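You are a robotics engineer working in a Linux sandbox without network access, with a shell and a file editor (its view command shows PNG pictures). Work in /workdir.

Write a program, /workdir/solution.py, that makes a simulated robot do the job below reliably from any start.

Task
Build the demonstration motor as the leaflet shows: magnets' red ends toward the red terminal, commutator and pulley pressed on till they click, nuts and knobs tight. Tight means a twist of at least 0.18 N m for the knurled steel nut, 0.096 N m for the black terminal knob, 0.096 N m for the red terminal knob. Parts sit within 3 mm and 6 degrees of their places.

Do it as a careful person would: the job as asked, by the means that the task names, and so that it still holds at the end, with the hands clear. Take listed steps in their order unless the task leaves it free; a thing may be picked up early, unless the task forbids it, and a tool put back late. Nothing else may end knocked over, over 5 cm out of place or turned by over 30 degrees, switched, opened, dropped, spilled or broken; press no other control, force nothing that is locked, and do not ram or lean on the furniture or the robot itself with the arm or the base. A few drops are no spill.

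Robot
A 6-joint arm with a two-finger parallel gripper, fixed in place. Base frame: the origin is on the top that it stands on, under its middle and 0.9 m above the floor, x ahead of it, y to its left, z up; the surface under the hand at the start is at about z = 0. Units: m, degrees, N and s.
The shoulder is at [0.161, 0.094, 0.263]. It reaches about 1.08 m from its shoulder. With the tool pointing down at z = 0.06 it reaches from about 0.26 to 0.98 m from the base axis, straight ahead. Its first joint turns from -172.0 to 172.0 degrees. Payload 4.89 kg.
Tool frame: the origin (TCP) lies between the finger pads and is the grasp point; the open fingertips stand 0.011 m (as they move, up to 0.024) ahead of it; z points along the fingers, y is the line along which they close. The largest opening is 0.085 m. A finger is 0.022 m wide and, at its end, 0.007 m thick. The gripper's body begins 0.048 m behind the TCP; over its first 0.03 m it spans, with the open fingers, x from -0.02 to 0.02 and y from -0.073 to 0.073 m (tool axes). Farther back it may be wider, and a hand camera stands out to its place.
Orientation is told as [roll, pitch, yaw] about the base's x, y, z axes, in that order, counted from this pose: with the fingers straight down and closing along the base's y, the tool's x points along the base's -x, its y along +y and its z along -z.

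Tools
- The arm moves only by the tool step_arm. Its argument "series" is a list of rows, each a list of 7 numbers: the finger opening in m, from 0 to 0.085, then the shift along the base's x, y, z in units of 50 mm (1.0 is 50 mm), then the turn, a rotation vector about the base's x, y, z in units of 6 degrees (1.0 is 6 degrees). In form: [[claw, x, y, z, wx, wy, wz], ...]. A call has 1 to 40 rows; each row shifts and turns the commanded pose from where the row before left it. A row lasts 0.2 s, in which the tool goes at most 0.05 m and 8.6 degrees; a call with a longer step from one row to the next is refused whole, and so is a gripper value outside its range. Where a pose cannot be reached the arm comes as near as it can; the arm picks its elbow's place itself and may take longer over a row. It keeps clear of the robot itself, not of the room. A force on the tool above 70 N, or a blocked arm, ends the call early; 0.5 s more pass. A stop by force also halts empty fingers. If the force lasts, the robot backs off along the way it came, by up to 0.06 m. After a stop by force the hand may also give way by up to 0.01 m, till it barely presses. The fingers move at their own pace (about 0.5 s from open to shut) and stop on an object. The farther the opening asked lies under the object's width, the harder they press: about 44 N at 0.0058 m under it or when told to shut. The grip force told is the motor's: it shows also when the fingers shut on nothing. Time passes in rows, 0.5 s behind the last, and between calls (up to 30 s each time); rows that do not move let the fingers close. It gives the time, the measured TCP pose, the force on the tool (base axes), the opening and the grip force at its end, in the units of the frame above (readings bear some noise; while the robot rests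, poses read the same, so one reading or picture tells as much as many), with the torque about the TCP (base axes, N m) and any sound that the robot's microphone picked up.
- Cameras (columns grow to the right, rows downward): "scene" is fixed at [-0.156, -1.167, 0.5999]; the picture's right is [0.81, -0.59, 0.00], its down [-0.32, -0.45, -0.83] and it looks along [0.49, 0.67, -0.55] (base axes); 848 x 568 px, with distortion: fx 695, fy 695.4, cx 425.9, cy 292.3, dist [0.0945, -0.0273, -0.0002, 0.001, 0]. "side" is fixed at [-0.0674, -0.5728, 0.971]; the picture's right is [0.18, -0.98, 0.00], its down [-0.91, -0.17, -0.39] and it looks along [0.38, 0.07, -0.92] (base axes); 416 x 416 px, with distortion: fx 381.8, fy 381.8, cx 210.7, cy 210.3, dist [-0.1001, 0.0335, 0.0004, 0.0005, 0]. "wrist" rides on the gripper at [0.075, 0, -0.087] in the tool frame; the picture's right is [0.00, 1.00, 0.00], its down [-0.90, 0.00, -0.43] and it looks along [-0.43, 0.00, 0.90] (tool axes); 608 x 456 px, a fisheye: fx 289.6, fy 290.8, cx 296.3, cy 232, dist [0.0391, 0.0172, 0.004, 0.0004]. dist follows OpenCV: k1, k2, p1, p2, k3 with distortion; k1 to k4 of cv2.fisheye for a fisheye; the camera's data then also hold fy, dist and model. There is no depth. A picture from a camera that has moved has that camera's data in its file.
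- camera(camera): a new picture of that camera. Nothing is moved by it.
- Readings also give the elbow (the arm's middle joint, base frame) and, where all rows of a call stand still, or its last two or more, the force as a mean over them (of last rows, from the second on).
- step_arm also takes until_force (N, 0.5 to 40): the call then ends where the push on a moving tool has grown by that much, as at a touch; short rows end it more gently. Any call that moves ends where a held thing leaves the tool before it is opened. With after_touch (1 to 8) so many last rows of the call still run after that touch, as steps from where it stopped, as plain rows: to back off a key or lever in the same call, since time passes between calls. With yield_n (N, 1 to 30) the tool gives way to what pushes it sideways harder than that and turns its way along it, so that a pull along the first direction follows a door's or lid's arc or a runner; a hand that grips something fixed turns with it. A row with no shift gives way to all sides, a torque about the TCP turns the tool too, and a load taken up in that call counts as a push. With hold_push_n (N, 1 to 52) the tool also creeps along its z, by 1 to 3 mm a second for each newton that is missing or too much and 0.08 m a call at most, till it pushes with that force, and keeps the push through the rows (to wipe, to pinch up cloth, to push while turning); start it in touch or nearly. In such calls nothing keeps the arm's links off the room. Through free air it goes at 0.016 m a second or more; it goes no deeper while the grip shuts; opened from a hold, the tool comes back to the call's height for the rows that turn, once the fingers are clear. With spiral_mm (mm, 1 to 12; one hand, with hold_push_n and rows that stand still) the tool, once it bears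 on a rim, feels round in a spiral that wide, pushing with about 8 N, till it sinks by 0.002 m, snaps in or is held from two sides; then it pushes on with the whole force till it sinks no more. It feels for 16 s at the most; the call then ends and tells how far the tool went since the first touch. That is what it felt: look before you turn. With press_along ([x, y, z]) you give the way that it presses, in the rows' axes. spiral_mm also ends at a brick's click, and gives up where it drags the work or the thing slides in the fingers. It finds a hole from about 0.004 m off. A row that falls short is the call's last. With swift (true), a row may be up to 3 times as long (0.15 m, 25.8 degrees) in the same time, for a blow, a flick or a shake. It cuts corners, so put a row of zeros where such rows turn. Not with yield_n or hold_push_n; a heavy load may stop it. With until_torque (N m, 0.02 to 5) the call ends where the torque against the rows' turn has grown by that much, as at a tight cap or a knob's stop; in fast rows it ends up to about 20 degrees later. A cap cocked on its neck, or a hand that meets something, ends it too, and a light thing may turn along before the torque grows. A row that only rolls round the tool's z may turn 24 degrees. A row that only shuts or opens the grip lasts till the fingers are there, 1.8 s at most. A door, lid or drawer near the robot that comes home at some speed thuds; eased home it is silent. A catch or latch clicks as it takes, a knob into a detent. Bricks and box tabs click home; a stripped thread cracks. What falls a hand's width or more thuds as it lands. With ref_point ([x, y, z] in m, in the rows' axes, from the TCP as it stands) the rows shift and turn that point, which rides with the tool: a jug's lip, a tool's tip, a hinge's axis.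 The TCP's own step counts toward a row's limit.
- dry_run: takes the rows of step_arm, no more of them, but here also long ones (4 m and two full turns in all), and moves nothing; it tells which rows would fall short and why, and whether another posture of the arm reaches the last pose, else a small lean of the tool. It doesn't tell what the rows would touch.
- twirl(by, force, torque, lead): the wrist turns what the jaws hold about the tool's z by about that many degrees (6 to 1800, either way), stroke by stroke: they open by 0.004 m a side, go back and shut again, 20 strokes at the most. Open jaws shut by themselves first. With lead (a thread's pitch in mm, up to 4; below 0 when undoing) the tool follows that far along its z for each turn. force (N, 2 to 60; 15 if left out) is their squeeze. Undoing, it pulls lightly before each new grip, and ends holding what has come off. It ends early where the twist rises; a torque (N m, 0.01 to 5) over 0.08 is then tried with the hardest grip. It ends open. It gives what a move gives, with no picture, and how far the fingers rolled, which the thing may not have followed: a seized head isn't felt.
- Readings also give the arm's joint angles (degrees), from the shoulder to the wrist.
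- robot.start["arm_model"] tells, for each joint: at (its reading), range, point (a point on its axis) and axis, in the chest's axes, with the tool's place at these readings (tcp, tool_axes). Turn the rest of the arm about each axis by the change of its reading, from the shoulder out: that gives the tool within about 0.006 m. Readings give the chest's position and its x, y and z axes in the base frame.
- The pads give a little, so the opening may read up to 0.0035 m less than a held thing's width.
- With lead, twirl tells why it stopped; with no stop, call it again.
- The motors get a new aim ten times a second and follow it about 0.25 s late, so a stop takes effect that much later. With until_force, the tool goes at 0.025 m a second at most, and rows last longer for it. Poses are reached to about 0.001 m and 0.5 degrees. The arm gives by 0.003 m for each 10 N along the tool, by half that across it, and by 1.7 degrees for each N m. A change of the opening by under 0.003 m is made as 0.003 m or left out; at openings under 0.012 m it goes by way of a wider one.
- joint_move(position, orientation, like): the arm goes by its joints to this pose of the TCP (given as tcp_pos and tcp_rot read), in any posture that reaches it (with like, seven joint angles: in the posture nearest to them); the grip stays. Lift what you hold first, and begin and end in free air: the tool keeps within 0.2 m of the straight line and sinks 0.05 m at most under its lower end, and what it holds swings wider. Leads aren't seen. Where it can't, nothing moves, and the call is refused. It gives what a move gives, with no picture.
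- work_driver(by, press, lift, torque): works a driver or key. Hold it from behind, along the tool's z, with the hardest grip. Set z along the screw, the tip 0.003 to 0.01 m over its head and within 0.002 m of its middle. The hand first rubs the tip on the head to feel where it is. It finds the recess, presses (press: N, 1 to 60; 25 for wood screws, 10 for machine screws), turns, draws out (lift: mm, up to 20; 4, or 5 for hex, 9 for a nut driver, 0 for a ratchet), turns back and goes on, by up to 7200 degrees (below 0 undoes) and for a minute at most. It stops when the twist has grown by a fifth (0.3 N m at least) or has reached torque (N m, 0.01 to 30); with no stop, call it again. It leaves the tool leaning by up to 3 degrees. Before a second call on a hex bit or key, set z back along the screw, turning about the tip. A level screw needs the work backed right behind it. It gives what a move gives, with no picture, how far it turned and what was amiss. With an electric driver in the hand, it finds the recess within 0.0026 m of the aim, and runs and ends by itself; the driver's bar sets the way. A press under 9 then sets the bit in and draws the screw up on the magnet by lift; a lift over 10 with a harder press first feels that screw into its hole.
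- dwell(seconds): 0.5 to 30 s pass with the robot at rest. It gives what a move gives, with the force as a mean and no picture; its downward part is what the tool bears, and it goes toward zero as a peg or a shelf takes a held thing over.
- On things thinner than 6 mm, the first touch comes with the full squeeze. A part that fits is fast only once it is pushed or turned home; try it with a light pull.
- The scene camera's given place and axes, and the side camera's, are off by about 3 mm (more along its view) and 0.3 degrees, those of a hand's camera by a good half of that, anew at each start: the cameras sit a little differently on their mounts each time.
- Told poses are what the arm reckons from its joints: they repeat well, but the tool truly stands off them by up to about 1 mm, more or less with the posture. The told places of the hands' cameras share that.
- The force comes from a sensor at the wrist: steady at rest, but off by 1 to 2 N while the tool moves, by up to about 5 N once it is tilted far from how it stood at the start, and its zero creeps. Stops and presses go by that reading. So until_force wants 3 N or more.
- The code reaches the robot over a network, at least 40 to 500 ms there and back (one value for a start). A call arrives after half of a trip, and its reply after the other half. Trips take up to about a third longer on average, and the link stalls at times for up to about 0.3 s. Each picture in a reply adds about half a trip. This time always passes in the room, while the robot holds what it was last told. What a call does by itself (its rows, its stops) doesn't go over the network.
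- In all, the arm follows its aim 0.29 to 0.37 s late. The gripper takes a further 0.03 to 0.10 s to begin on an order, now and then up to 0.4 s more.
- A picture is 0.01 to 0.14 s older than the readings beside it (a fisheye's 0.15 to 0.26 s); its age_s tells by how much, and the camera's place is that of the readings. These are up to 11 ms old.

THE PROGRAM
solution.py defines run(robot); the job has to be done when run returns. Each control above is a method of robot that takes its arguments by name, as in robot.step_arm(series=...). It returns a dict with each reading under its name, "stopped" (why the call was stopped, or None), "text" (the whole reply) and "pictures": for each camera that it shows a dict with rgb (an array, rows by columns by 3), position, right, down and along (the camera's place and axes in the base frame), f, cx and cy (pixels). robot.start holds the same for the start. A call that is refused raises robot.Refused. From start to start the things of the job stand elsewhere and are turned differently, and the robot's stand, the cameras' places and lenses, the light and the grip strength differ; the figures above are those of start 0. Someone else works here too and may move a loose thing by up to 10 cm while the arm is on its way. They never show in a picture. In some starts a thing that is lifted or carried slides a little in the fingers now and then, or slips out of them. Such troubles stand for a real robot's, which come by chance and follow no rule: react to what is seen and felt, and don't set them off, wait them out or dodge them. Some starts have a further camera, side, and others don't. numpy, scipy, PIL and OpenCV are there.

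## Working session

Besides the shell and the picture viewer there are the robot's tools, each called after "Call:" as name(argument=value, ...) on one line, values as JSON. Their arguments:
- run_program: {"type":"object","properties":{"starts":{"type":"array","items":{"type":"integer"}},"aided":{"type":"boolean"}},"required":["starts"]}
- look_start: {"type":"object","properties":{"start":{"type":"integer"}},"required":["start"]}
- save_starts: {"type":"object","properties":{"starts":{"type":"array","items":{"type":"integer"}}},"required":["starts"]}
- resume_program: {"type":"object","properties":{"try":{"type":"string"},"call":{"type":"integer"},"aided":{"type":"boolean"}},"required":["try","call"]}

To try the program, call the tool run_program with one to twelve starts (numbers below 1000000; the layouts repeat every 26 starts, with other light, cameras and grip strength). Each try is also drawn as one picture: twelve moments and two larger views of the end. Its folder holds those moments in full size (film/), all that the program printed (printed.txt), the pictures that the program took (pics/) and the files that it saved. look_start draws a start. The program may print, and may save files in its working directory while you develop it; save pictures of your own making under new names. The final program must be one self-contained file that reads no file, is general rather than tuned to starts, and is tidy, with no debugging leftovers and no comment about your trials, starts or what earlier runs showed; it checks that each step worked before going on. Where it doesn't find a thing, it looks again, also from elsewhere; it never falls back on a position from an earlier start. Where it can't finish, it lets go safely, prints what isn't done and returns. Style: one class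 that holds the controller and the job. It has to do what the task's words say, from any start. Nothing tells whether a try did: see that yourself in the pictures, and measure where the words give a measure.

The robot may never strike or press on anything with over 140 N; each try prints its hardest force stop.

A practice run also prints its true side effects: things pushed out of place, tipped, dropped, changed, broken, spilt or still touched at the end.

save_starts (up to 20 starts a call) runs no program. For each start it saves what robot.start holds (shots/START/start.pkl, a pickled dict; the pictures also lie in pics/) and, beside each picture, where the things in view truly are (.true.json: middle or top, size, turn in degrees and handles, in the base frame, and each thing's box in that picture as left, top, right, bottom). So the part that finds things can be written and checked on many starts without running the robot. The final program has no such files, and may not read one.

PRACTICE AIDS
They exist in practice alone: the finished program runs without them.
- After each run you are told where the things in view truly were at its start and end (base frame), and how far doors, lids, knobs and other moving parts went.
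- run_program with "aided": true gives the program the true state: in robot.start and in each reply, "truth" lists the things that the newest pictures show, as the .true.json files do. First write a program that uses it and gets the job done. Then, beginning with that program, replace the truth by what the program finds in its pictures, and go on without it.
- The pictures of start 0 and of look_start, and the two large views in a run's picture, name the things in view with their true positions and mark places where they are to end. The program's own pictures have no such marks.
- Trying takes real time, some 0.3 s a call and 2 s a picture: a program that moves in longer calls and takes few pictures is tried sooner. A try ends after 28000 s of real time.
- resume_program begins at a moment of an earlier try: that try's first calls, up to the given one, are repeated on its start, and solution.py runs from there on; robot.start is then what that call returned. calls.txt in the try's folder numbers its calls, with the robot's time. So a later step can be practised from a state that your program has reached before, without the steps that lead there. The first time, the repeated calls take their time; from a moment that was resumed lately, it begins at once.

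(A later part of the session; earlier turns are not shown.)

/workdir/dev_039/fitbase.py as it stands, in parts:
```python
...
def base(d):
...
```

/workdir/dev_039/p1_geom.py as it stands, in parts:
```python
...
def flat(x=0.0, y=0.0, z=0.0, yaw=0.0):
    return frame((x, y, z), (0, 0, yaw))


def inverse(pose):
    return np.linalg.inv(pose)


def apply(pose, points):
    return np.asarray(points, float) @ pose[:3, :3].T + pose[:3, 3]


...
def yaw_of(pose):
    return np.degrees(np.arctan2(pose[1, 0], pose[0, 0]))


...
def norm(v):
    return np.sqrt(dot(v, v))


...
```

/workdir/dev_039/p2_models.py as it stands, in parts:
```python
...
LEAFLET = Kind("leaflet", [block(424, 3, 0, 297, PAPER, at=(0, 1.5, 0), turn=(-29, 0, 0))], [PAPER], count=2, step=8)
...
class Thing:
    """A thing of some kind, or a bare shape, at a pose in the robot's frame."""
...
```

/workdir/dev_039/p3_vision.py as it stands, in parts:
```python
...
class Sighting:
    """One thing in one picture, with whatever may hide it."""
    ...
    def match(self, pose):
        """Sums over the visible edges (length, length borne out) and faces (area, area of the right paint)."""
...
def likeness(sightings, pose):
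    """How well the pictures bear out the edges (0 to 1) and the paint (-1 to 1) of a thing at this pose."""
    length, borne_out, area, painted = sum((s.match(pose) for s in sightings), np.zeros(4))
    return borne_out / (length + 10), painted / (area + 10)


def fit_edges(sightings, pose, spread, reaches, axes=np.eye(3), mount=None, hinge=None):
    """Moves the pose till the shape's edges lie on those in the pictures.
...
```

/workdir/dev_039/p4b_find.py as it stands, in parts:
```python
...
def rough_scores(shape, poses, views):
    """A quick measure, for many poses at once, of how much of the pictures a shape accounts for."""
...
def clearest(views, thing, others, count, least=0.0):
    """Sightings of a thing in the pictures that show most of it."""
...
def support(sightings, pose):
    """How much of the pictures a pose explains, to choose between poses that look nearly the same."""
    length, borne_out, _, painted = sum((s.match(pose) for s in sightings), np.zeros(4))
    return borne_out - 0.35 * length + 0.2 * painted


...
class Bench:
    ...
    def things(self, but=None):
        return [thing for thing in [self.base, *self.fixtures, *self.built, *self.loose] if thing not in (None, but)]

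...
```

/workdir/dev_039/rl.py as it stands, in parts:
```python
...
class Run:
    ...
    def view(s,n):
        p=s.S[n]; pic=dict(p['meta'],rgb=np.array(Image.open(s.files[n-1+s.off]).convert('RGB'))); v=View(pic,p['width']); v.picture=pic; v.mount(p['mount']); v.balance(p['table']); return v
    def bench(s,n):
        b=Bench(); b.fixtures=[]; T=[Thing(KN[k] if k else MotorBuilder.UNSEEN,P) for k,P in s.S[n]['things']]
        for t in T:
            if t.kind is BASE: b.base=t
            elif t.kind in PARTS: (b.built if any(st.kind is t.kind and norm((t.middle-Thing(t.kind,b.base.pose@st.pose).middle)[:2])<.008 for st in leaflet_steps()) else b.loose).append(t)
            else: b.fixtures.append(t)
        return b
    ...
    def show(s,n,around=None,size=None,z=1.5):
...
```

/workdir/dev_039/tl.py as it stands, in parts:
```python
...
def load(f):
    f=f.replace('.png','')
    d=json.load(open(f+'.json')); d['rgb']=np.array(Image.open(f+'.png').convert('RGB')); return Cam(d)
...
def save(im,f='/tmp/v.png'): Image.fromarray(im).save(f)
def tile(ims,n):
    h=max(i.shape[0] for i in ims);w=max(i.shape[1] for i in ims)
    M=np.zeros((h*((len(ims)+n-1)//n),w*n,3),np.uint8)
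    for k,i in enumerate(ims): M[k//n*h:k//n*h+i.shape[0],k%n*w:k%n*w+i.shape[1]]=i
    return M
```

```bash
cd /workdir/dev; cat vf.py; cat rl.py | head -60; cat lib.py | head -60; ls -la ../runs/040_start200/pics | head -12; head -12 ../runs/040_start200/calls.txt; python3 -c "
import json
d=json.load(open('../shots/18/pics/000_scene.true.json'))
print(json.dumps(d)[:1500])"
```

```text
# vf.py RUN basex basey yaw  x y z size  n...   (final-build runs: pictures by file number)
from lib import *
import json
from PIL import Image
def fview(run,n,w=.085):
    d=json.load(open('/workdir/runs/%s/pics/%03d_wrist.json'%(run,n))); d=dict(d.get('camera',d) if isinstance(d.get('camera'),dict) else d,rgb=np.array(Image.open('/workdir/runs/%s/pics/%03d_wrist.png'%(run,n)).convert('RGB'))); v=View(d,w); v.picture=d; return v
if __name__=='__main__':
    a=sys.argv; B=flat(float(a[2]),float(a[3]),0,float(a[4])); ims=[]; S=300
    for n in map(int,a[9:]):
        v=fview(a[1],n); P=apply(B,np.array(list(map(float,a[5:8])))*MM); z=S/(float(a[8])*MM/norm(P-v.eye)*290)
        lo=v.project(P)-S/2/z; im=cv2.warpAffine((255*(v.picture['rgb']/255.)**.75).astype(np.uint8),np.array([[z,0,-lo[0]*z],[0,z,-lo[1]*z]]),(S,S),flags=cv2.INTER_CUBIC)
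        cv2.putText(im,str(n),(4,16),0,.55,(255,255,0),2); ims.append(im)
    save(tile(ims,4))
from lib import *
import glob,json
from PIL import Image
np.set_printoptions(precision=2,suppress=True,linewidth=200)
KN={k.name:k for k in PARTS+[BASE,LEAFLET,PLAIN_TRAY,FITTED_TRAY,RACK,PEDESTAL]}
class Run:
    def __init__(s,name):
        s.d=glob.glob('/workdir/runs/*'+name)[-1] if not os.path.isdir('/workdir/runs/'+name) else '/workdir/runs/'+name
        s.S={p['n']:p for p in pickle.load(open(s.d+'/states.pkl','rb'))}; s.files=sorted(glob.glob(s.d+'/pics/*wrist*.png'),key=lambda f:int(os.path.basename(f).split('_')[0]))
        s.off=len(s.files)-max(s.S)
    def view(s,n):
        p=s.S[n]; pic=dict(p['meta'],rgb=np.array(Image.open(s.files[n-1+s.off]).convert('RGB'))); v=View(pic,p['width']); v.picture=pic; v.mount(p['mount']); v.balance(p['table']); return v
    def bench(s,n):
        b=Bench(); b.fixtures=[]; T=[Thing(KN[k] if k else MotorBuilder.UNSEEN,P) for k,P in s.S[n]['things']]
        for t in T:
            if t.kind is BASE: b.base=t
            elif t.kind in PARTS: (b.built if any(st.kind is t.kind and norm((t.middle-Thing(t.kind,b.base.pose@st.pose).middle)[:2])<.008 for st in leaflet_steps()) else b.loose).append(t)
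            else: b.fixtures.append(t)
        return b
    def held(s,n):
        h=s.S[n]['held']; return h and Thing(KN[h[0]],h[1])
    def M(s,n):
        class R: pass
        r=R(); T=s.S[n]['tool']; r.start=dict(tcp_pos=T[:3,3],tcp_rot=Rotation.from_matrix((T@HAND_DOWN)[:3,:3]).as_euler('xyz',degrees=True),width=s.S[n]['width'],time=0); M=MotorBuilder(r); M.bench=s.bench(n); M.mount=s.S[n]['mount']; M.table=s.S[n]['table']; return M
    def show(s,n,around=None,size=None,z=1.5):
        v=s.view(n); b=s.bench(n); T=[t for t in b.things() if t.kind and t.kind is not PEDESTAL]+[s.held(n)]*bool(s.held(n))
        if around is None: lo=np.zeros(2); dim=tuple(int(k) for k in v.size*z)
        else: lo=v.project(around)-size/z/2; dim=(size,size)
        im=cv2.warpAffine((255*(v.picture['rgb']/255.)**.75).astype(np.uint8),np.array([[z,0,-lo[0]*z],[0,z,-lo[1]*z]]),dim,flags=cv2.INTER_CUBIC)
        for t in T:
            e=Sighting(t,v,[o for o in T if o is not t],held=True).edges(t.pose,2)
            for p in ((v.project(e[0])-lo)*z if e else []):
                if abs(p).max()<3000: cv2.circle(im,tuple(int(q*16) for q in p),8,(255,0,255),-1,cv2.LINE_AA,4)
        cv2.putText(im,str(n),(4,16),0,.55,(255,255,0),2); return im
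import sys,time,pickle,os
for _f in ('hdr','p1_geom','p2_models','p3_vision','p4_arm','p4b_find','p5_job'):
    exec(compile(open('/workdir/dev/%s.py'%_f).read(),'/workdir/dev/'+_f+'.py','exec'))
from tl import save,tile,plane,Cam,load
total 75232
drwxr-xr-x 2 agent agent  20480 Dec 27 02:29 .
drwxr-xr-x 4 agent agent   4096 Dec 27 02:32 ..
-rw-r--r-- 1 agent agent    274 Jan  1  1970 000_scene.json
-rw-r--r-- 1 agent agent 610957 Jan  1  1970 000_scene.png
-rw-r--r-- 1 agent agent    278 Jan  1  1970 000_side.json
-rw-r--r-- 1 agent agent 281147 Jan  1  1970 000_side.png
-rw-r--r-- 1 agent agent    268 Jan  1  1970 000_wrist.json
-rw-r--r-- 1 agent agent 422843 Jan  1  1970 000_wrist.png
-rw-r--r-- 1 agent agent    272 Jan  1  1970 002_wrist.json
-rw-r--r-- 1 agent agent 430737 Jan  1  1970 002_wrist.png
-rw-r--r-- 1 agent agent    271 Jan  1  1970 005_wrist.json
1 4.9 s step_arm
2 5.1 s camera
3 9.3 s step_arm
4 9.6 s camera
5 13.1 s step_arm
6 13.3 s camera
7 18.4 s step_arm
8 18.6 s camera
9 22.8 s step_arm
10 23.0 s camera
11 27.6 s step_arm
12 27.8 s camera
{"time_s": 0.0, "things": [{"name": "bearing cup", "centre": [0.078, -0.716, 0.01], "size": [0.018, 0.018, 0.02], "yaw": -167.0, "tilt": 0, "foot_top_z": [0.0, 0.02], "box": [421, 386, 434, 405]}, {"name": "wound rotor", "centre": [0.511, -0.37, 0.059], "size": [0.04, 0.04, 0.118], "yaw": 101.0, "tilt": 0, "foot_top_z": [0.0, 0.118], "box": [558, 82, 585, 138]}, {"name": "pole shoe", "centre": [0.294, -0.453, 0.032], "size": [0.016, 0.036, 0.046], "yaw": 135.0, "tilt": 0, "foot_top_z": [0.009, 0.055], "box": [471, 181, 489, 218]}, {"name": "bar magnet", "centre": [0.23, -0.38, 0.017], "size": [0.055, 0.022, 0.016], "yaw": -100.0, "tilt": 0, "foot_top_z": [0.009, 0.025], "box": [413, 171, 435, 204]}, {"name": "brush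 holder", "centre": [0.329, -0.818, 0.043], "size": [0.054, 0.016, 0.068], "yaw": 90.0, "tilt": 0, "foot_top_z": [0.009, 0.077], "box": [612, 344, 652, 383]}, {"name": "bridge pillar", "centre": [0.382, -0.804, 0.048], "size": [0.016, 0.015, 0.078], "yaw": -90.0, "tilt": 0, "foot_top_z": [0.009, 0.087], "box": [648, 329, 676, 369]}, {"name": "pole shoe", "centre": [0.192, -0.319, 0.023], "size": [0.016, 0.036, 0.046], "yaw": -81.0, "tilt": 0, "foot_top_z": [0.0, 0.046], "box": [375, 150, 400, 184]}, {"name": "bar magnet", "centre": [0.08, -0.654, 0.008], "size": [0.055, 0.022, 0.016], "yaw": 30.0, "tilt": 0, "foot_top_z": [0.0, 0.016], "box": [393, 339, 428, 379]}, {"name": "brush holder", "centre": [0.275, -0.818, 0.043], "size": [0.054, 0.016, 0.068], "yaw": 90.0,
```

```bash
cd /workdir/dev; cat > t38.py <<'E'
from rl import *
R=Run('040_start200'); print(R.off,len(R.files),max(R.S))
save(tile([R.show(n,z=1) for n in (2,3,11,144,149,151)],3))
b=R.bench(150)
for t in b.fixtures: print(t.kind.name,(inverse(b.base.pose)@t.pose)[:3,3]*1000,yaw_of(inverse(b.base.pose)@t.pose))
E
python3 t38.py; grep -n "def save" -A4 tl.py
```

```text
1 186 185
pedestal [-626.16 -234.65   -0.1 ] 90.2506453746737
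tray [-211.66   34.01   -0.1 ] 0.14002688989412562
tray with holders [212.34  35.54  -0.1 ] 0.14051369880749764
rack [-377.78   28.55   -0.1 ] 0.361740253608848
leaflet [112.54 297.86  -0.1 ] 32.29462391866781
leaflet [-384.4   504.64   -0.1 ] -179.61077802530158
47:def save(im,f='/tmp/v.png'): Image.fromarray(im).save(f)
48-def tile(ims,n):
49-    h=max(i.shape[0] for i in ims);w=max(i.shape[1] for i in ims)
50-    M=np.zeros((h*((len(ims)+n-1)//n),w*n,3),np.uint8)
51-    for k,i in enumerate(ims): M[k//n*h:k//n*h+i.shape[0],k%n*w:k%n*w+i.shape[1]]=i
```

View /tmp/v.png

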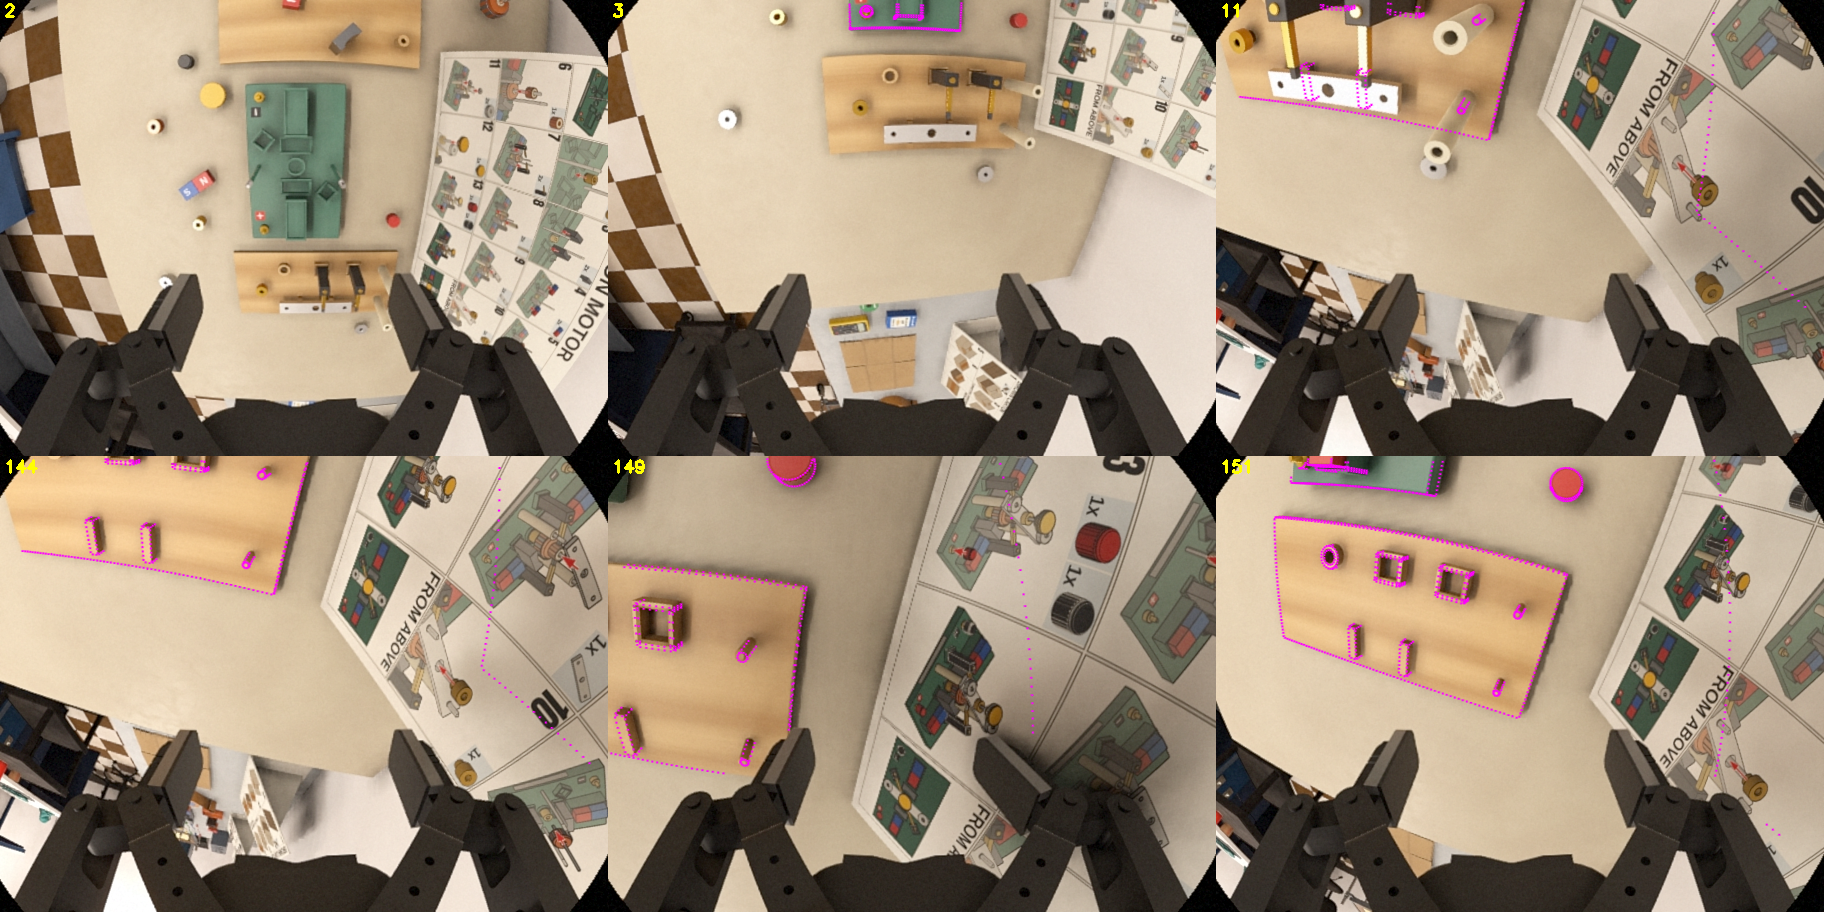

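```bash
cd /workdir/dev; cat > t39.py <<'E'
from rl import *
import re
out=[]
for d in sorted(glob.glob('/workdir/runs/0[2-4]*')):
    if not os.path.exists(d+'/states.pkl'): continue
    S=pickle.load(open(d+'/states.pkl','rb'))
    s=[p for p in S if any(k=='leaflet' for k,P in p['things'])]
    if not s: continue
    s=s[0]; B=[P for k,P in s['things'] if k=='base'][0]
    n=int(d.split('start')[1])
    out.append((n%26,os.path.basename(d),[(*((inverse(B)@P)[:2,3]*1000).round().astype(int).tolist(),round(float(yaw_of(inverse(B)@P)))) for k,P in s['things'] if k=='leaflet']))
for o in sorted(out): print(*o)
E
python3 t39.py
```

```text
0 024_start0 [(-21, 419, -146), (-312, 496, -177)]
0 026_start0 [(16, 370, 167), (-527, 143, 113)]
0 028_start0 [(-13, 209, 0), (14, 349, 0)]
0 037_start104 [(-1, 209, 0)]
1 026_start27 [(185, 350, 0), (-13, 208, 0)]
1 032_start1 [(-1, 208, 0)]
1 034_start1 [(-1, 208, 0)]
2 024_start2 [(-11, 209, 0), (1, 498, -179)]
2 029_start2 [(-15, 212, -2), (4, 498, -179)]
2 032_start2 [(-10, 209, 0), (2, 498, -179)]
3 024_start3 [(24, 200, 0), (-12, 352, 0)]
3 029_start3 [(25, 200, 0), (-13, 354, 0)]
3 032_start3 [(25, 199, 0), (-13, 353, 0)]
4 024_start4 [(0, 209, 0)]
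4 026_start4 [(0, 209, 0)]
5 027_start5 [(-1, 209, 0), (3, 499, -179)]
6 026_start6 [(219, 345, -1), (21, 214, -7)]
6 028_start6 [(219, 345, -2), (7, 211, -5)]
6 030_start6 [(219, 344, -2), (21, 214, -7)]
7 027_start7 [(-2, 209, 0)]
7 034_start7 [(-2, 209, 0)]
7 037_start111 [(-1, 209, 0)]
8 028_start8 [(97, 297, 32), (-635, 98, -68)]
8 032_start8 [(34, 209, 0)]
9 028_start9 [(-16, 208, 0)]
10 030_start10 [(-2, 209, 0)]
10 037_start114 [(1, 209, 0), (-39, 358, 2)]
11 030_start11 [(-2, 208, 0)]
12 030_start12 [(62, 202, -2)]
12 034_start12 [(62, 202, -2), (98, 490, 179)]
13 030_start13 [(-1, 209, 0)]
14 030_start14 [(-14, 209, 0), (16, 357, 0)]
14 033_start14 [(-14, 209, 0), (16, 356, 0)]
15 033_start15 [(23, 203, 1)]
15 036_start15 [(23, 203, 1)]
15 036_start41 [(15, 203, 1)]
15 037_start119 [(217, 349, 1), (24, 203, 1)]
16 030_start16 [(15, 370, 168), (36, 362, 0)]
17 030_start17 [(-1, 209, 0)]
18 033_start18 [(21, 211, 0)]
18 036_start18 [(20, 211, 0)]
18 040_start200 [(113, 298, 32), (-383, 506, -180)]
19 033_start19 [(33, 208, 0), (48, 502, 178)]
20 027_start20 [(185, 349, 0), (-1, 209, 0)]
20 034_start20 [(291, 349, 0), (-1, 209, 0)]
20 040_start202 [(-1, 209, 0)]
21 033_start21 [(262, 348, 1), (83, 203, 1)]
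22 027_start22 [(192, 352, 0), (-9, 208, 0)]
23 033_start23 [(11, 209, 0)]
23 036_start23 [(-2, 209, 0)]
24 033_start24 [(-1, 209, 0)]
24 040_start206 [(-14, 208, 0)]
25 033_start25 [(25, 199, -2)]
25 040_start207 [(47, 199, -2), (115, 351, -1)]
```

```bash
cd /workdir/dev; cat > t40.py <<'E'
from rl import *
def find_leaflet(self, views):
    """The leaflet's pages stand behind the base and face the same way as it does."""
    places = np.array([self.base.pose @ flat(x, y) for x in np.arange(-0.9, 0.3, 0.015) for y in np.arange(0.12, 0.42, 0.006)])
    scores = rough_scores(LEAFLET.shape, places, views)
    for _ in range(LEAFLET.count):
        starts = places[np.argsort(-scores)[:6]]
        sightings = clearest(views, Thing(LEAFLET, starts[0]), self.things(), 4)
        pose = max((fit_edges(sightings, start, (6, 6, 0, 0, 0, 1), (6, 4, 3, 2)) for start in starts), key=lambda pose: support(sightings, pose))
        print('   ',((inverse(self.base.pose)@pose)[:2,3]*1000).round(),'%.1f'%yaw_of(inverse(self.base.pose)@pose),'rough %.2f'%scores.max(),np.round(likeness(sightings,pose),2),end='')
        self.fixtures.append(Thing(LEAFLET, pose))
        scores[norm(places[:, :3, 3] - pose[:3, 3]) < 0.42] = -np.inf
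ims=[]
for name in sys.argv[1:]:
    R=Run(name); n0=min(n for n,p in R.S.items() if 'survey' in p['who'])
    b=R.bench(n0); b.fixtures=[t for t in b.fixtures if t.kind and t.kind is not LEAFLET]; b.loose=[]
    for n in range(1,n0): R.S[n]['mount']=R.S[n0]['mount']; R.S[n]['table']=R.S[n0]['table']
    V=[R.view(n) for n in range(1,n0)]; t0=time.time(); print(name,end='')
    find_leaflet(b,V); print('  %.1fs'%(time.time()-t0),flush=True)
    for n in (1,2): R.S[n]['things']=[(t.kind.name,t.pose) for t in b.things()]
    ims+=[R.show(n,z=.75) for n in (1,2)]
save(tile(ims,4))
E
python3 t40.py 040_start200 026_start0 030_start16 028_start8 030_start6 033_start21 040_start207 034_start12
```

```text
040_start200    [ 47. 211.] -0.1 rough 0.50 [0.72 0.36]    [-371.  408.] -1.2 rough 0.28 [0.24 0.81]  2.2s
026_start0    [ 11. 209.] 0.0 rough 0.50 [0.7  0.38]    [-506.  208.] 0.1 rough 0.27 [0.46 0.4 ]  1.9s
030_start16    [ 11. 209.] -0.0 rough 0.54 [0.71 0.43]    [-408.  350.] 1.1 rough 0.26 [0.13 0.58]  1.9s
028_start8    [ 23. 209.] -0.4 rough 0.49 [0.87 0.37]    [-373.  410.] -1.1 rough 0.26 [0.27 0.86]  1.9s
030_start6    [115. 201.] -1.9 rough 0.41 [0.62 0.31]    [-347.  409.] -0.5 rough 0.27 [0.22 0.83]  2.0s
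033_start21    [ 72. 203.] 0.9 rough 0.46 [0.67 0.39]    [-334.  341.] -2.0 rough 0.22 [0.15 0.41]  2.2s
040_start207    [ 25. 200.] -1.5 rough 0.45 [0.78 0.45]    [-375.  325.] -0.4 rough 0.21 [0.12 0.47]  2.1s
034_start12    [ 73. 201.] -1.9 rough 0.53 [0.68 0.53]    [-451.  209.] 0.1 rough 0.29 [0.33 0.37]  2.1s
```

View /tmp/v.png

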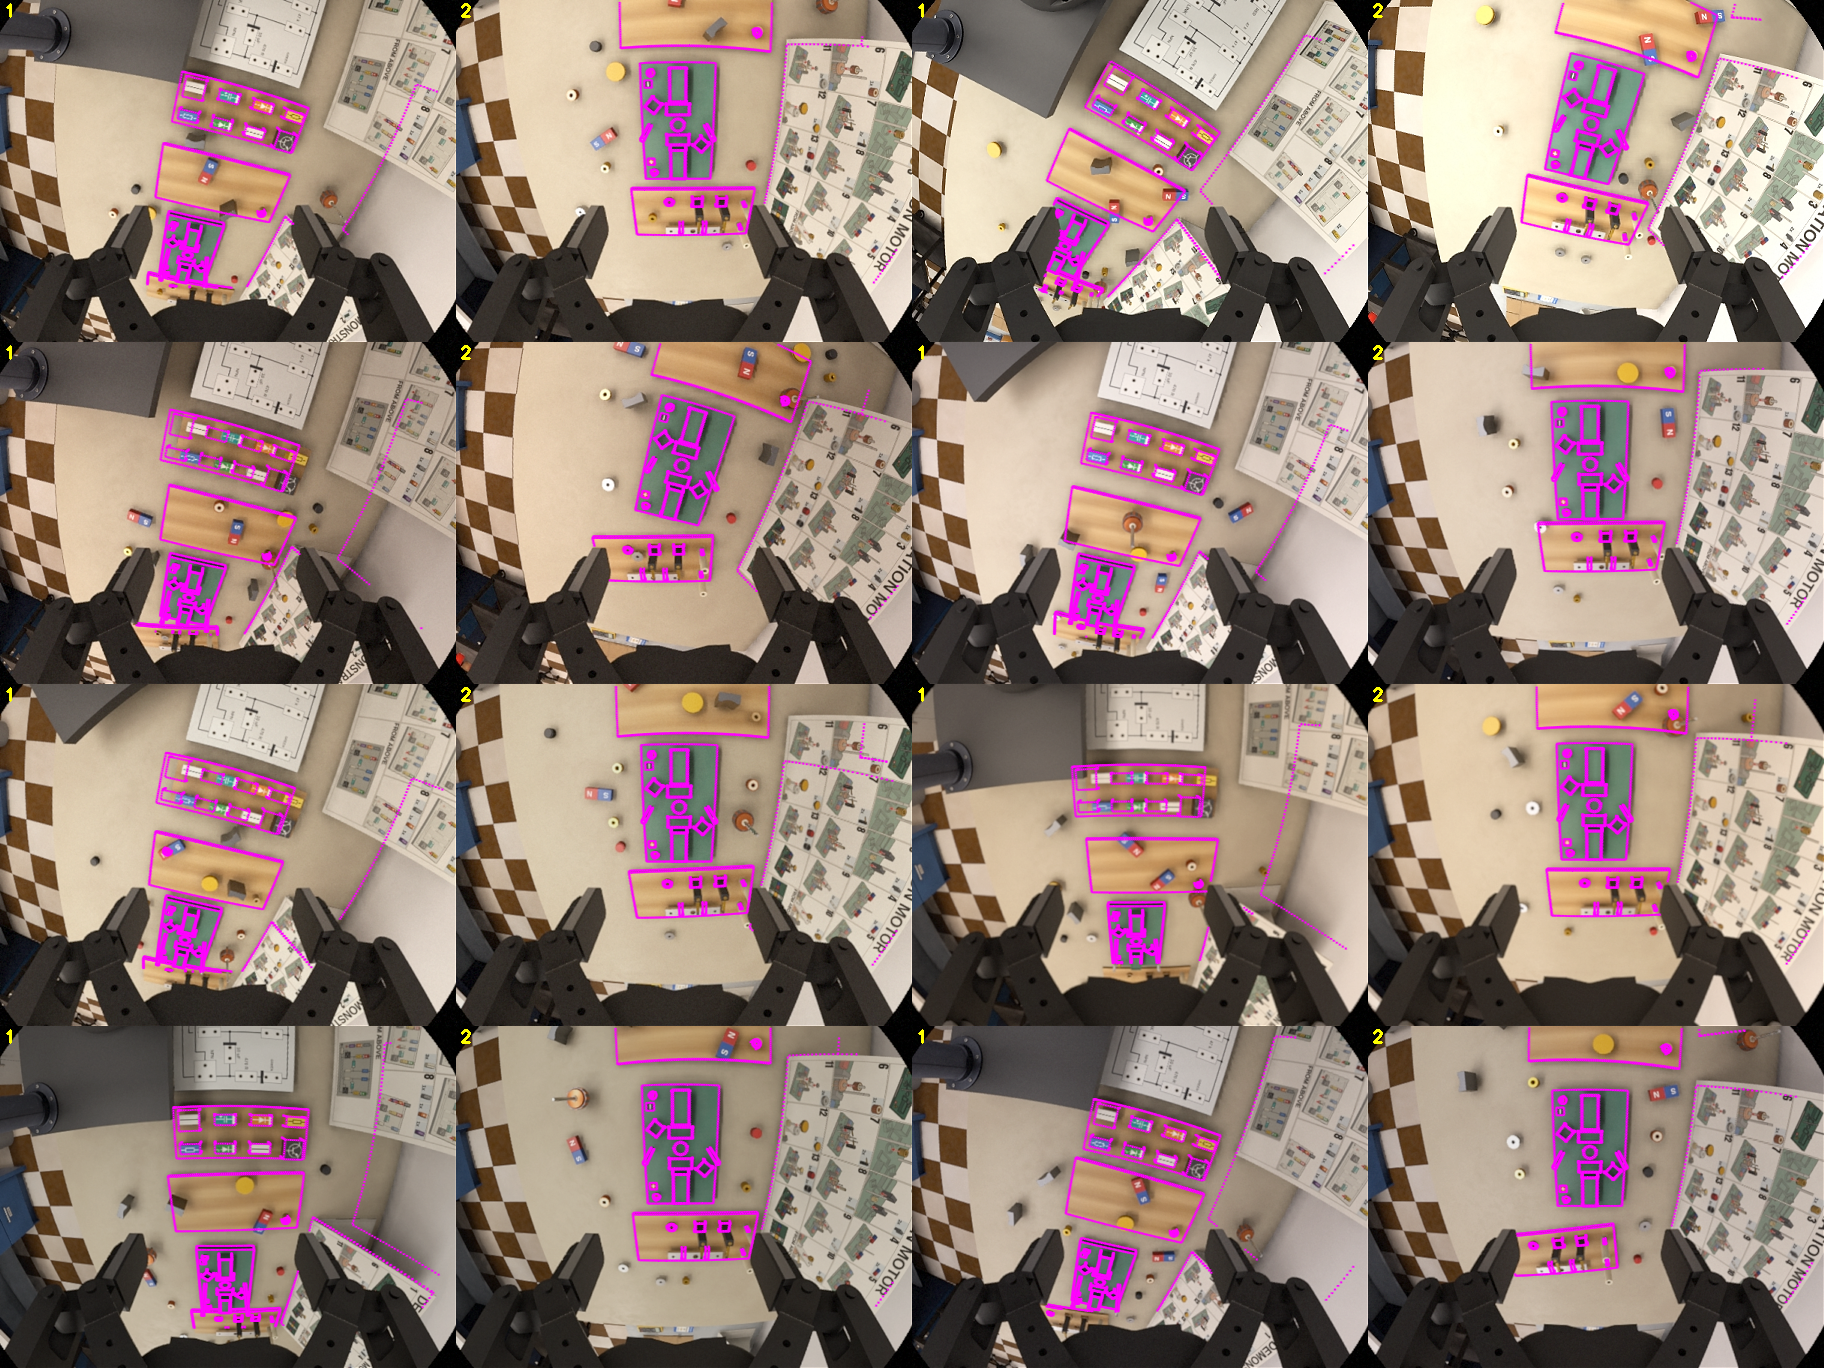

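```bash
cd /workdir/dev; python3 - <<'E'
s=open('t40.py').read()
a=s.index('def find_leaflet'); b=s.index('ims=[]')
s=s[:a]+'''def find_leaflet(self, views):
    """The leaflets stand in a row behind the base and face the same way as it does."""
    places = np.array([self.base.pose @ flat(x, y) for x in np.arange(-0.2, 0.2, 0.015) for y in np.arange(0.12, 0.36, 0.006)])
    starts = places[np.argsort(-rough_scores(LEAFLET.shape, places, views))[:6]]
    sightings = [Sighting(Thing(LEAFLET, starts[0]), view, self.things()) for view in views]
    first = max((fit_edges(sightings, start, (6, 6, 0, 0, 0, 0.3), (6, 4, 3, 2)) for start in starts),
                key=lambda pose: support(sightings, pose))
    y = apply(inverse(self.base.pose), first[:3, 3])[1]
    for low, high in ((-0.2, 0.2), (-0.9, -0.45)):
        row = [self.base.pose @ flat(x, y) for x in np.arange(low, high, 0.005)]
        sc = [support(sightings, pose) for pose in row]
        pose = row[np.argmax(sc)]
        print('   ',((inverse(self.base.pose)@pose)[:2,3]*1000).round(),np.round(likeness(sightings,pose),2),end='')
        self.fixtures.append(Thing(LEAFLET, pose))
'''+s[b:]
open('t40.py','w').write(s)
E
python3 t40.py 040_start200 026_start0 030_start16 028_start8 030_start6 033_start21 040_start207 034_start12; grep -n "def blockers" -A14 p3_vision.py
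```

```text
040_start200    [ 95. 211.] [0.62 0.38]    [-515.  211.] [0.15 0.18]  3.4s
026_start0    [ 10. 209.] [0.66 0.4 ]    [-585.  209.] [0.49 0.57]  3.3s
030_start16    [ 10. 209.] [0.73 0.44]    [-595.  209.] [0.42 0.48]  3.2s
028_start8    [ 35. 209.] [0.62 0.4 ]    [-515.  209.] [0.33 0.32]  3.5s
030_start6    [100. 201.] [0.29 0.3 ]    [-610.  201.] [0.33 0.24]  3.4s
033_start21    [ 70. 202.] [0.5  0.39]    [-610.  202.] [0.31 0.16]  3.1s
040_start207    [ 45. 199.] [0.35 0.46]    [-610.  199.] [0.28 0.58]  3.6s
034_start12    [ 65. 201.] [0.48 0.54]    [-610.  201.] [0.29 0.69]  2.7s
129:    def blockers(self, things, middle, radius):
130-        """The pieces of these things that may stand between the eye and a ball."""
131-        sight, hulls = middle - self.eye, []
132-        for thing in things:
133-            centres = apply(thing.pose, thing.shape.centres) - self.eye
134-            along = np.clip(centres @ sight / (sight @ sight), 0, 1)
135-            near = np.flatnonzero(norm(centres - along[:, None] * sight) < thing.shape.radii + radius)
136-            hulls += [thing.shape.hulls[k] @ inverse(thing.pose) for k in near]
137-        return Solid(hulls) if hulls else None
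138-
139-    @cached_property
140-    def slopes(self):
141-        """Each pixel's structure tensor, on a scale where 1 is a plain edge."""
142-        dx, dy = (cv2.Sobel(self.smooth, -1, *order, scale=1 / 8) for order in ((1, 0), (0, 1)))
143-        plain = 7 + 0.1 * self.smooth.mean(-1, keepdims=True)
```

View /tmp/v.png

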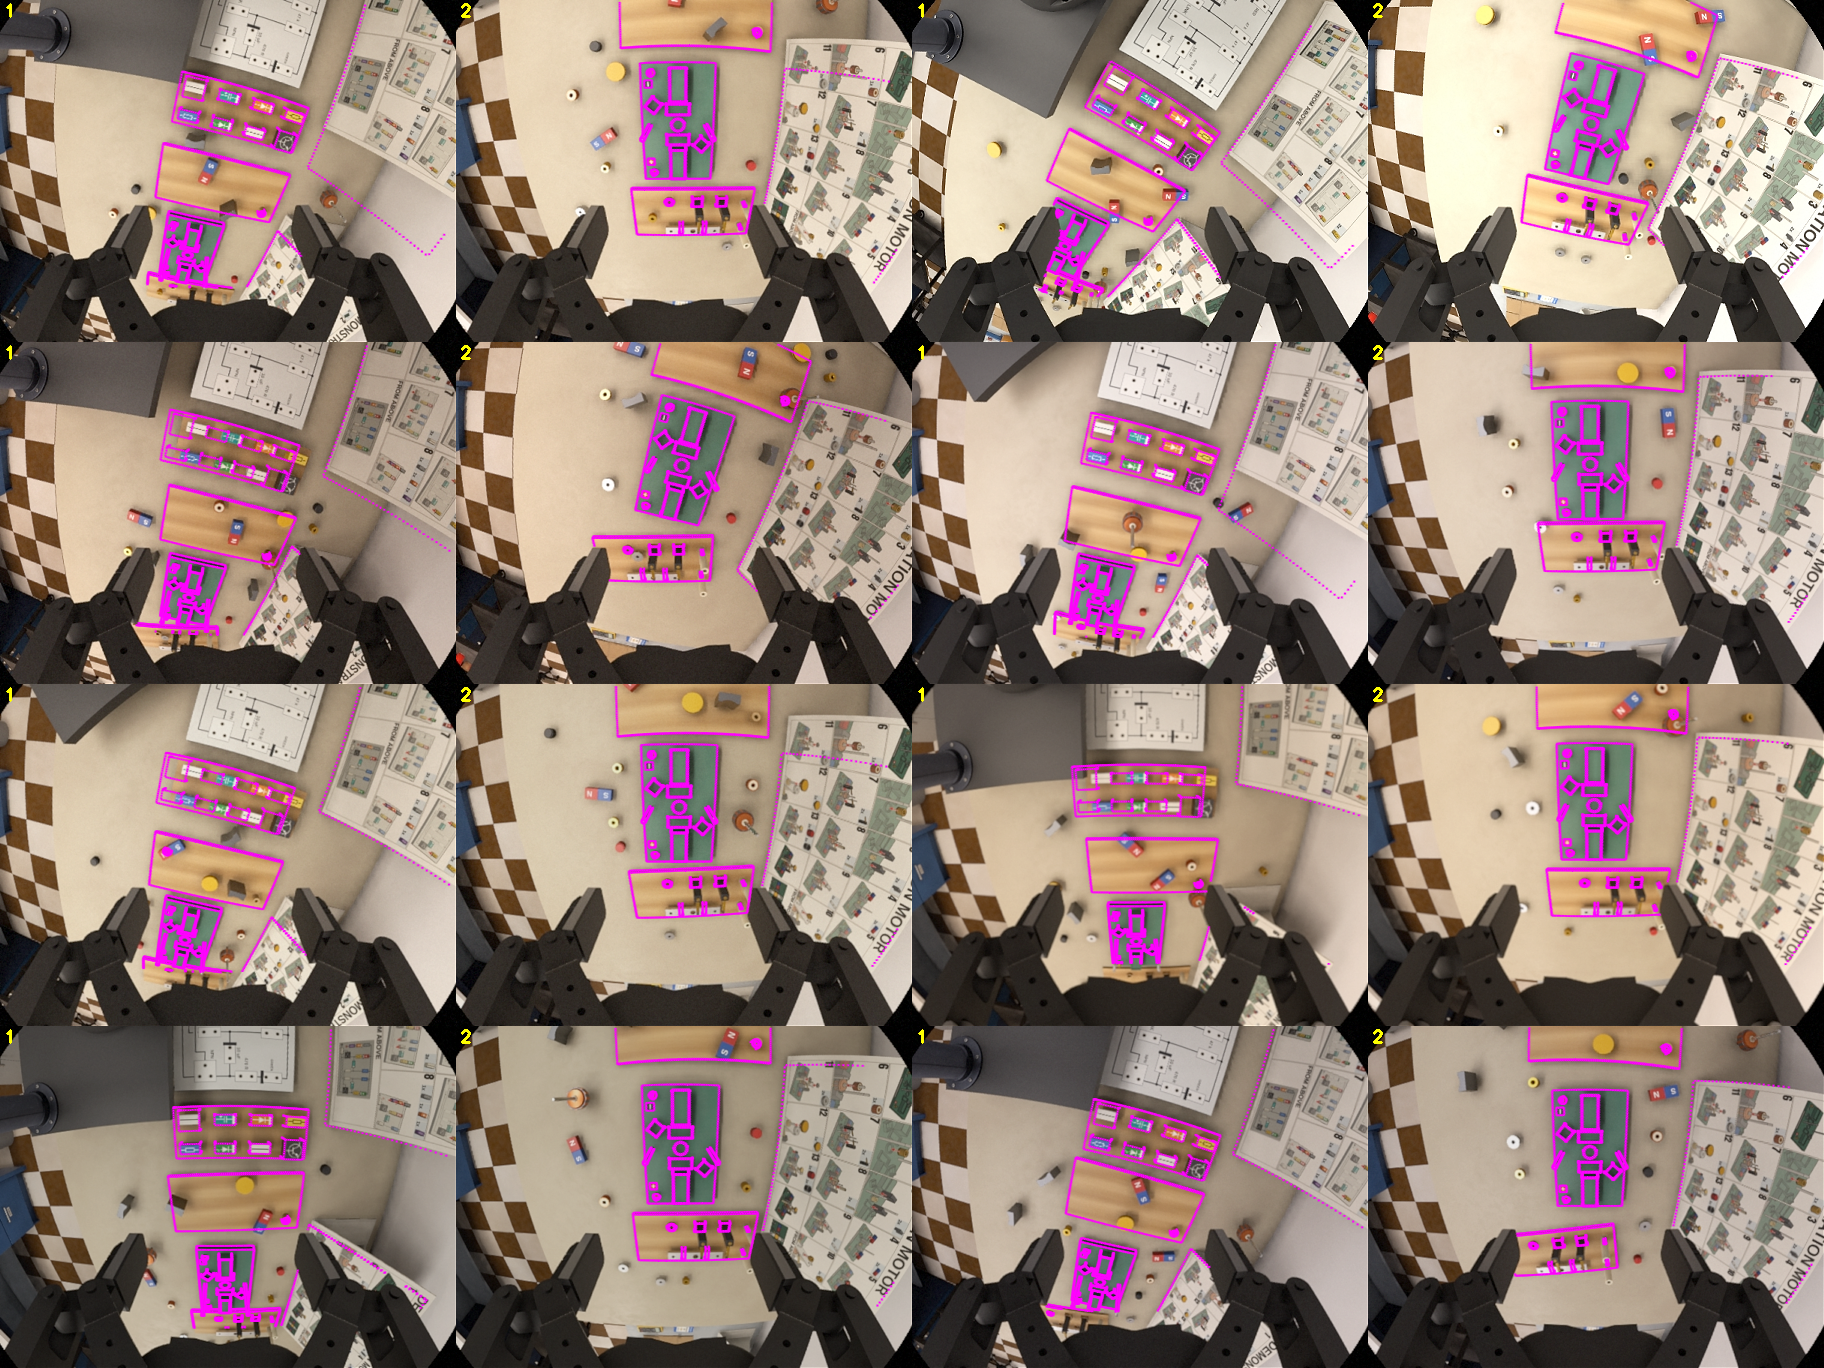

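```bash
cd /workdir/dev; cat > t40.py <<'E'
from rl import *
def find_leaflet(self, views):
    """The leaflet stands behind the base and faces about the same way."""
    places = np.array([self.base.pose @ flat(x, y) for x in np.arange(-0.2, 0.2, 0.015) for y in np.arange(0.12, 0.36, 0.006)])
    starts = places[np.argsort(-rough_scores(LEAFLET.shape, places, views))[:6]]
    sightings = clearest(views, Thing(LEAFLET, starts[0]), self.things(), 4)
    pose = max((fit_edges(sightings, start, (6, 6, 0, 0, 0, 2), (6, 4, 3, 2)) for start in starts), key=lambda pose: support(sightings, pose))
    slid = [fit_edges(sightings, pose @ flat(x), (4, 4, 0, 0, 0, 1), (4, 3, 2)) for x in np.arange(-0.14, 0.141, 0.01)]
    for w in ((-0.2,1,0,0),(-.35,1,0,.2)):
        p=max(slid,key=lambda p: sum(s.match(p) for s in sightings)@w)
        print('   ',((inverse(self.base.pose)@p)[:2,3]*1000).round(),'%.1f'%yaw_of(inverse(self.base.pose)@p),np.round(likeness(sightings,p),2),end='')
        if w[3]==0: pose=p
    self.fixtures.append(Thing(LEAFLET, pose))
ims=[]
for name in sys.argv[1:]:
    R=Run(name); n0=min(n for n,p in R.S.items() if 'survey' in p['who'])
    b=R.bench(n0); old=[(*((inverse(b.base.pose)@t.pose)[:2,3]*1000).round().astype(int).tolist(),round(float(yaw_of(inverse(b.base.pose)@t.pose)))) for t in b.fixtures if t.kind is LEAFLET]
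    b.fixtures=[t for t in b.fixtures if t.kind and t.kind is not LEAFLET]; b.loose=[]
    for n in range(1,n0): R.S[n]['mount']=R.S[n0]['mount']; R.S[n]['table']=R.S[n0]['table']
    V=[R.view(n) for n in range(1,n0)]; t0=time.time(); print(name,end='')
    find_leaflet(b,V); print('  %.1fs'%(time.time()-t0),old,flush=True)
    for n in (2,3): R.S[n]['things']=[(t.kind.name,t.pose) for t in (b.base,b.fixtures[-1])]
    ims+=[R.show(n,z=.75) for n in (2,3)]
save(tile(ims,4),os.environ.get('O','/tmp/v.png'))
E
(O=/tmp/w.png python3 t40.py 034_start1 032_start2 032_start3 027_start5 037_start111 028_start9 033_start14 036_start41 033_start19 027_start22 > /tmp/o2.txt &
python3 t40.py 040_start200 026_start0 030_start16 028_start8 030_start6 033_start21 040_start207 034_start12; wait); cat /tmp/o2.txt
```

```text
040_start200    [-56. 212.] -0.1 [0.79 0.27]    [ 94. 211.] -0.1 [0.62 0.37]  5.7s [(113, 298, 32), (-383, 506, -180)]
026_start0    [ -1. 209.] 0.0 [0.84 0.36]    [ 11. 209.] 0.0 [0.71 0.38]  4.5s [(16, 370, 167), (-527, 143, 113)]
030_start16    [ -1. 209.] -0.0 [0.85 0.42]    [ 11. 209.] -0.0 [0.71 0.43]  4.3s [(15, 370, 168), (36, 362, 0)]
028_start8    [ 23. 209.] -0.4 [0.87 0.37]    [ 83. 208.] -0.4 [0.6  0.38]  6.4s [(97, 297, 32), (-635, 98, -68)]
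030_start6    [ 22. 204.] -1.8 [0.84 0.28]    [ 34. 204.] -1.9 [0.69 0.31]  5.0s [(219, 344, -2), (21, 214, -7)]
033_start21    [ 60. 203.] 0.9 [0.83 0.37]    [ 72. 203.] 0.9 [0.67 0.39]  5.2s [(262, 348, 1), (83, 203, 1)]
040_start207    [-65. 202.] -1.5 [0.73 0.41]    [ 34. 199.] -1.5 [0.66 0.45]  5.0s [(47, 199, -2), (115, 351, -1)]
034_start12    [ 62. 202.] -1.9 [0.83 0.54]    [ 62. 202.] -1.9 [0.83 0.54]  4.2s [(62, 202, -2), (98, 490, 179)]
034_start1    [ -1. 208.] 0.0 [0.87 0.53]    [ -1. 208.] 0.0 [0.87 0.53]  5.3s [(-1, 208, 0)]
032_start2    [ -1. 209.] -0.1 [0.8  0.42]    [ -1. 209.] -0.1 [0.8  0.42]  4.0s [(-10, 209, 0), (2, 498, -179)]
032_start3    [ 25. 199.] 0.2 [0.78 0.52]    [ 25. 199.] 0.2 [0.78 0.52]  4.9s [(25, 199, 0), (-13, 353, 0)]
027_start5    [ -1. 209.] 0.0 [0.83 0.51]    [ -1. 209.] 0.0 [0.83 0.51]  5.7s [(-1, 209, 0), (3, 499, -179)]
037_start111    [-88. 208.] 0.1 [0.67 0.46]    [ -1. 209.] 0.1 [0.8 0.5]  4.4s [(-1, 209, 0)]
028_start9    [-16. 208.] 0.2 [0.86 0.49]    [-16. 208.] 0.2 [0.86 0.49]  4.5s [(-16, 208, 0)]
033_start14    [ -1. 209.] 0.0 [0.81 0.4 ]    [  9. 209.] 0.1 [0.65 0.41]  5.6s [(-14, 209, 0), (16, 356, 0)]
036_start41    [-66. 201.] 1.0 [0.76 0.41]    [ 24. 203.] 1.0 [0.83 0.47]  4.2s [(15, 203, 1)]
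033_start19    [ -1. 208.] 0.1 [0.84 0.42]    [ 11. 208.] 0.1 [0.7  0.43]  2.7s [(33, 208, 0), (48, 502, 178)]
027_start22    [  3. 208.] -0.1 [0.86 0.36]    [ 16. 207.] -0.1 [0.73 0.38]  2.0s [(192, 352, 0), (-9, 208, 0)]
```

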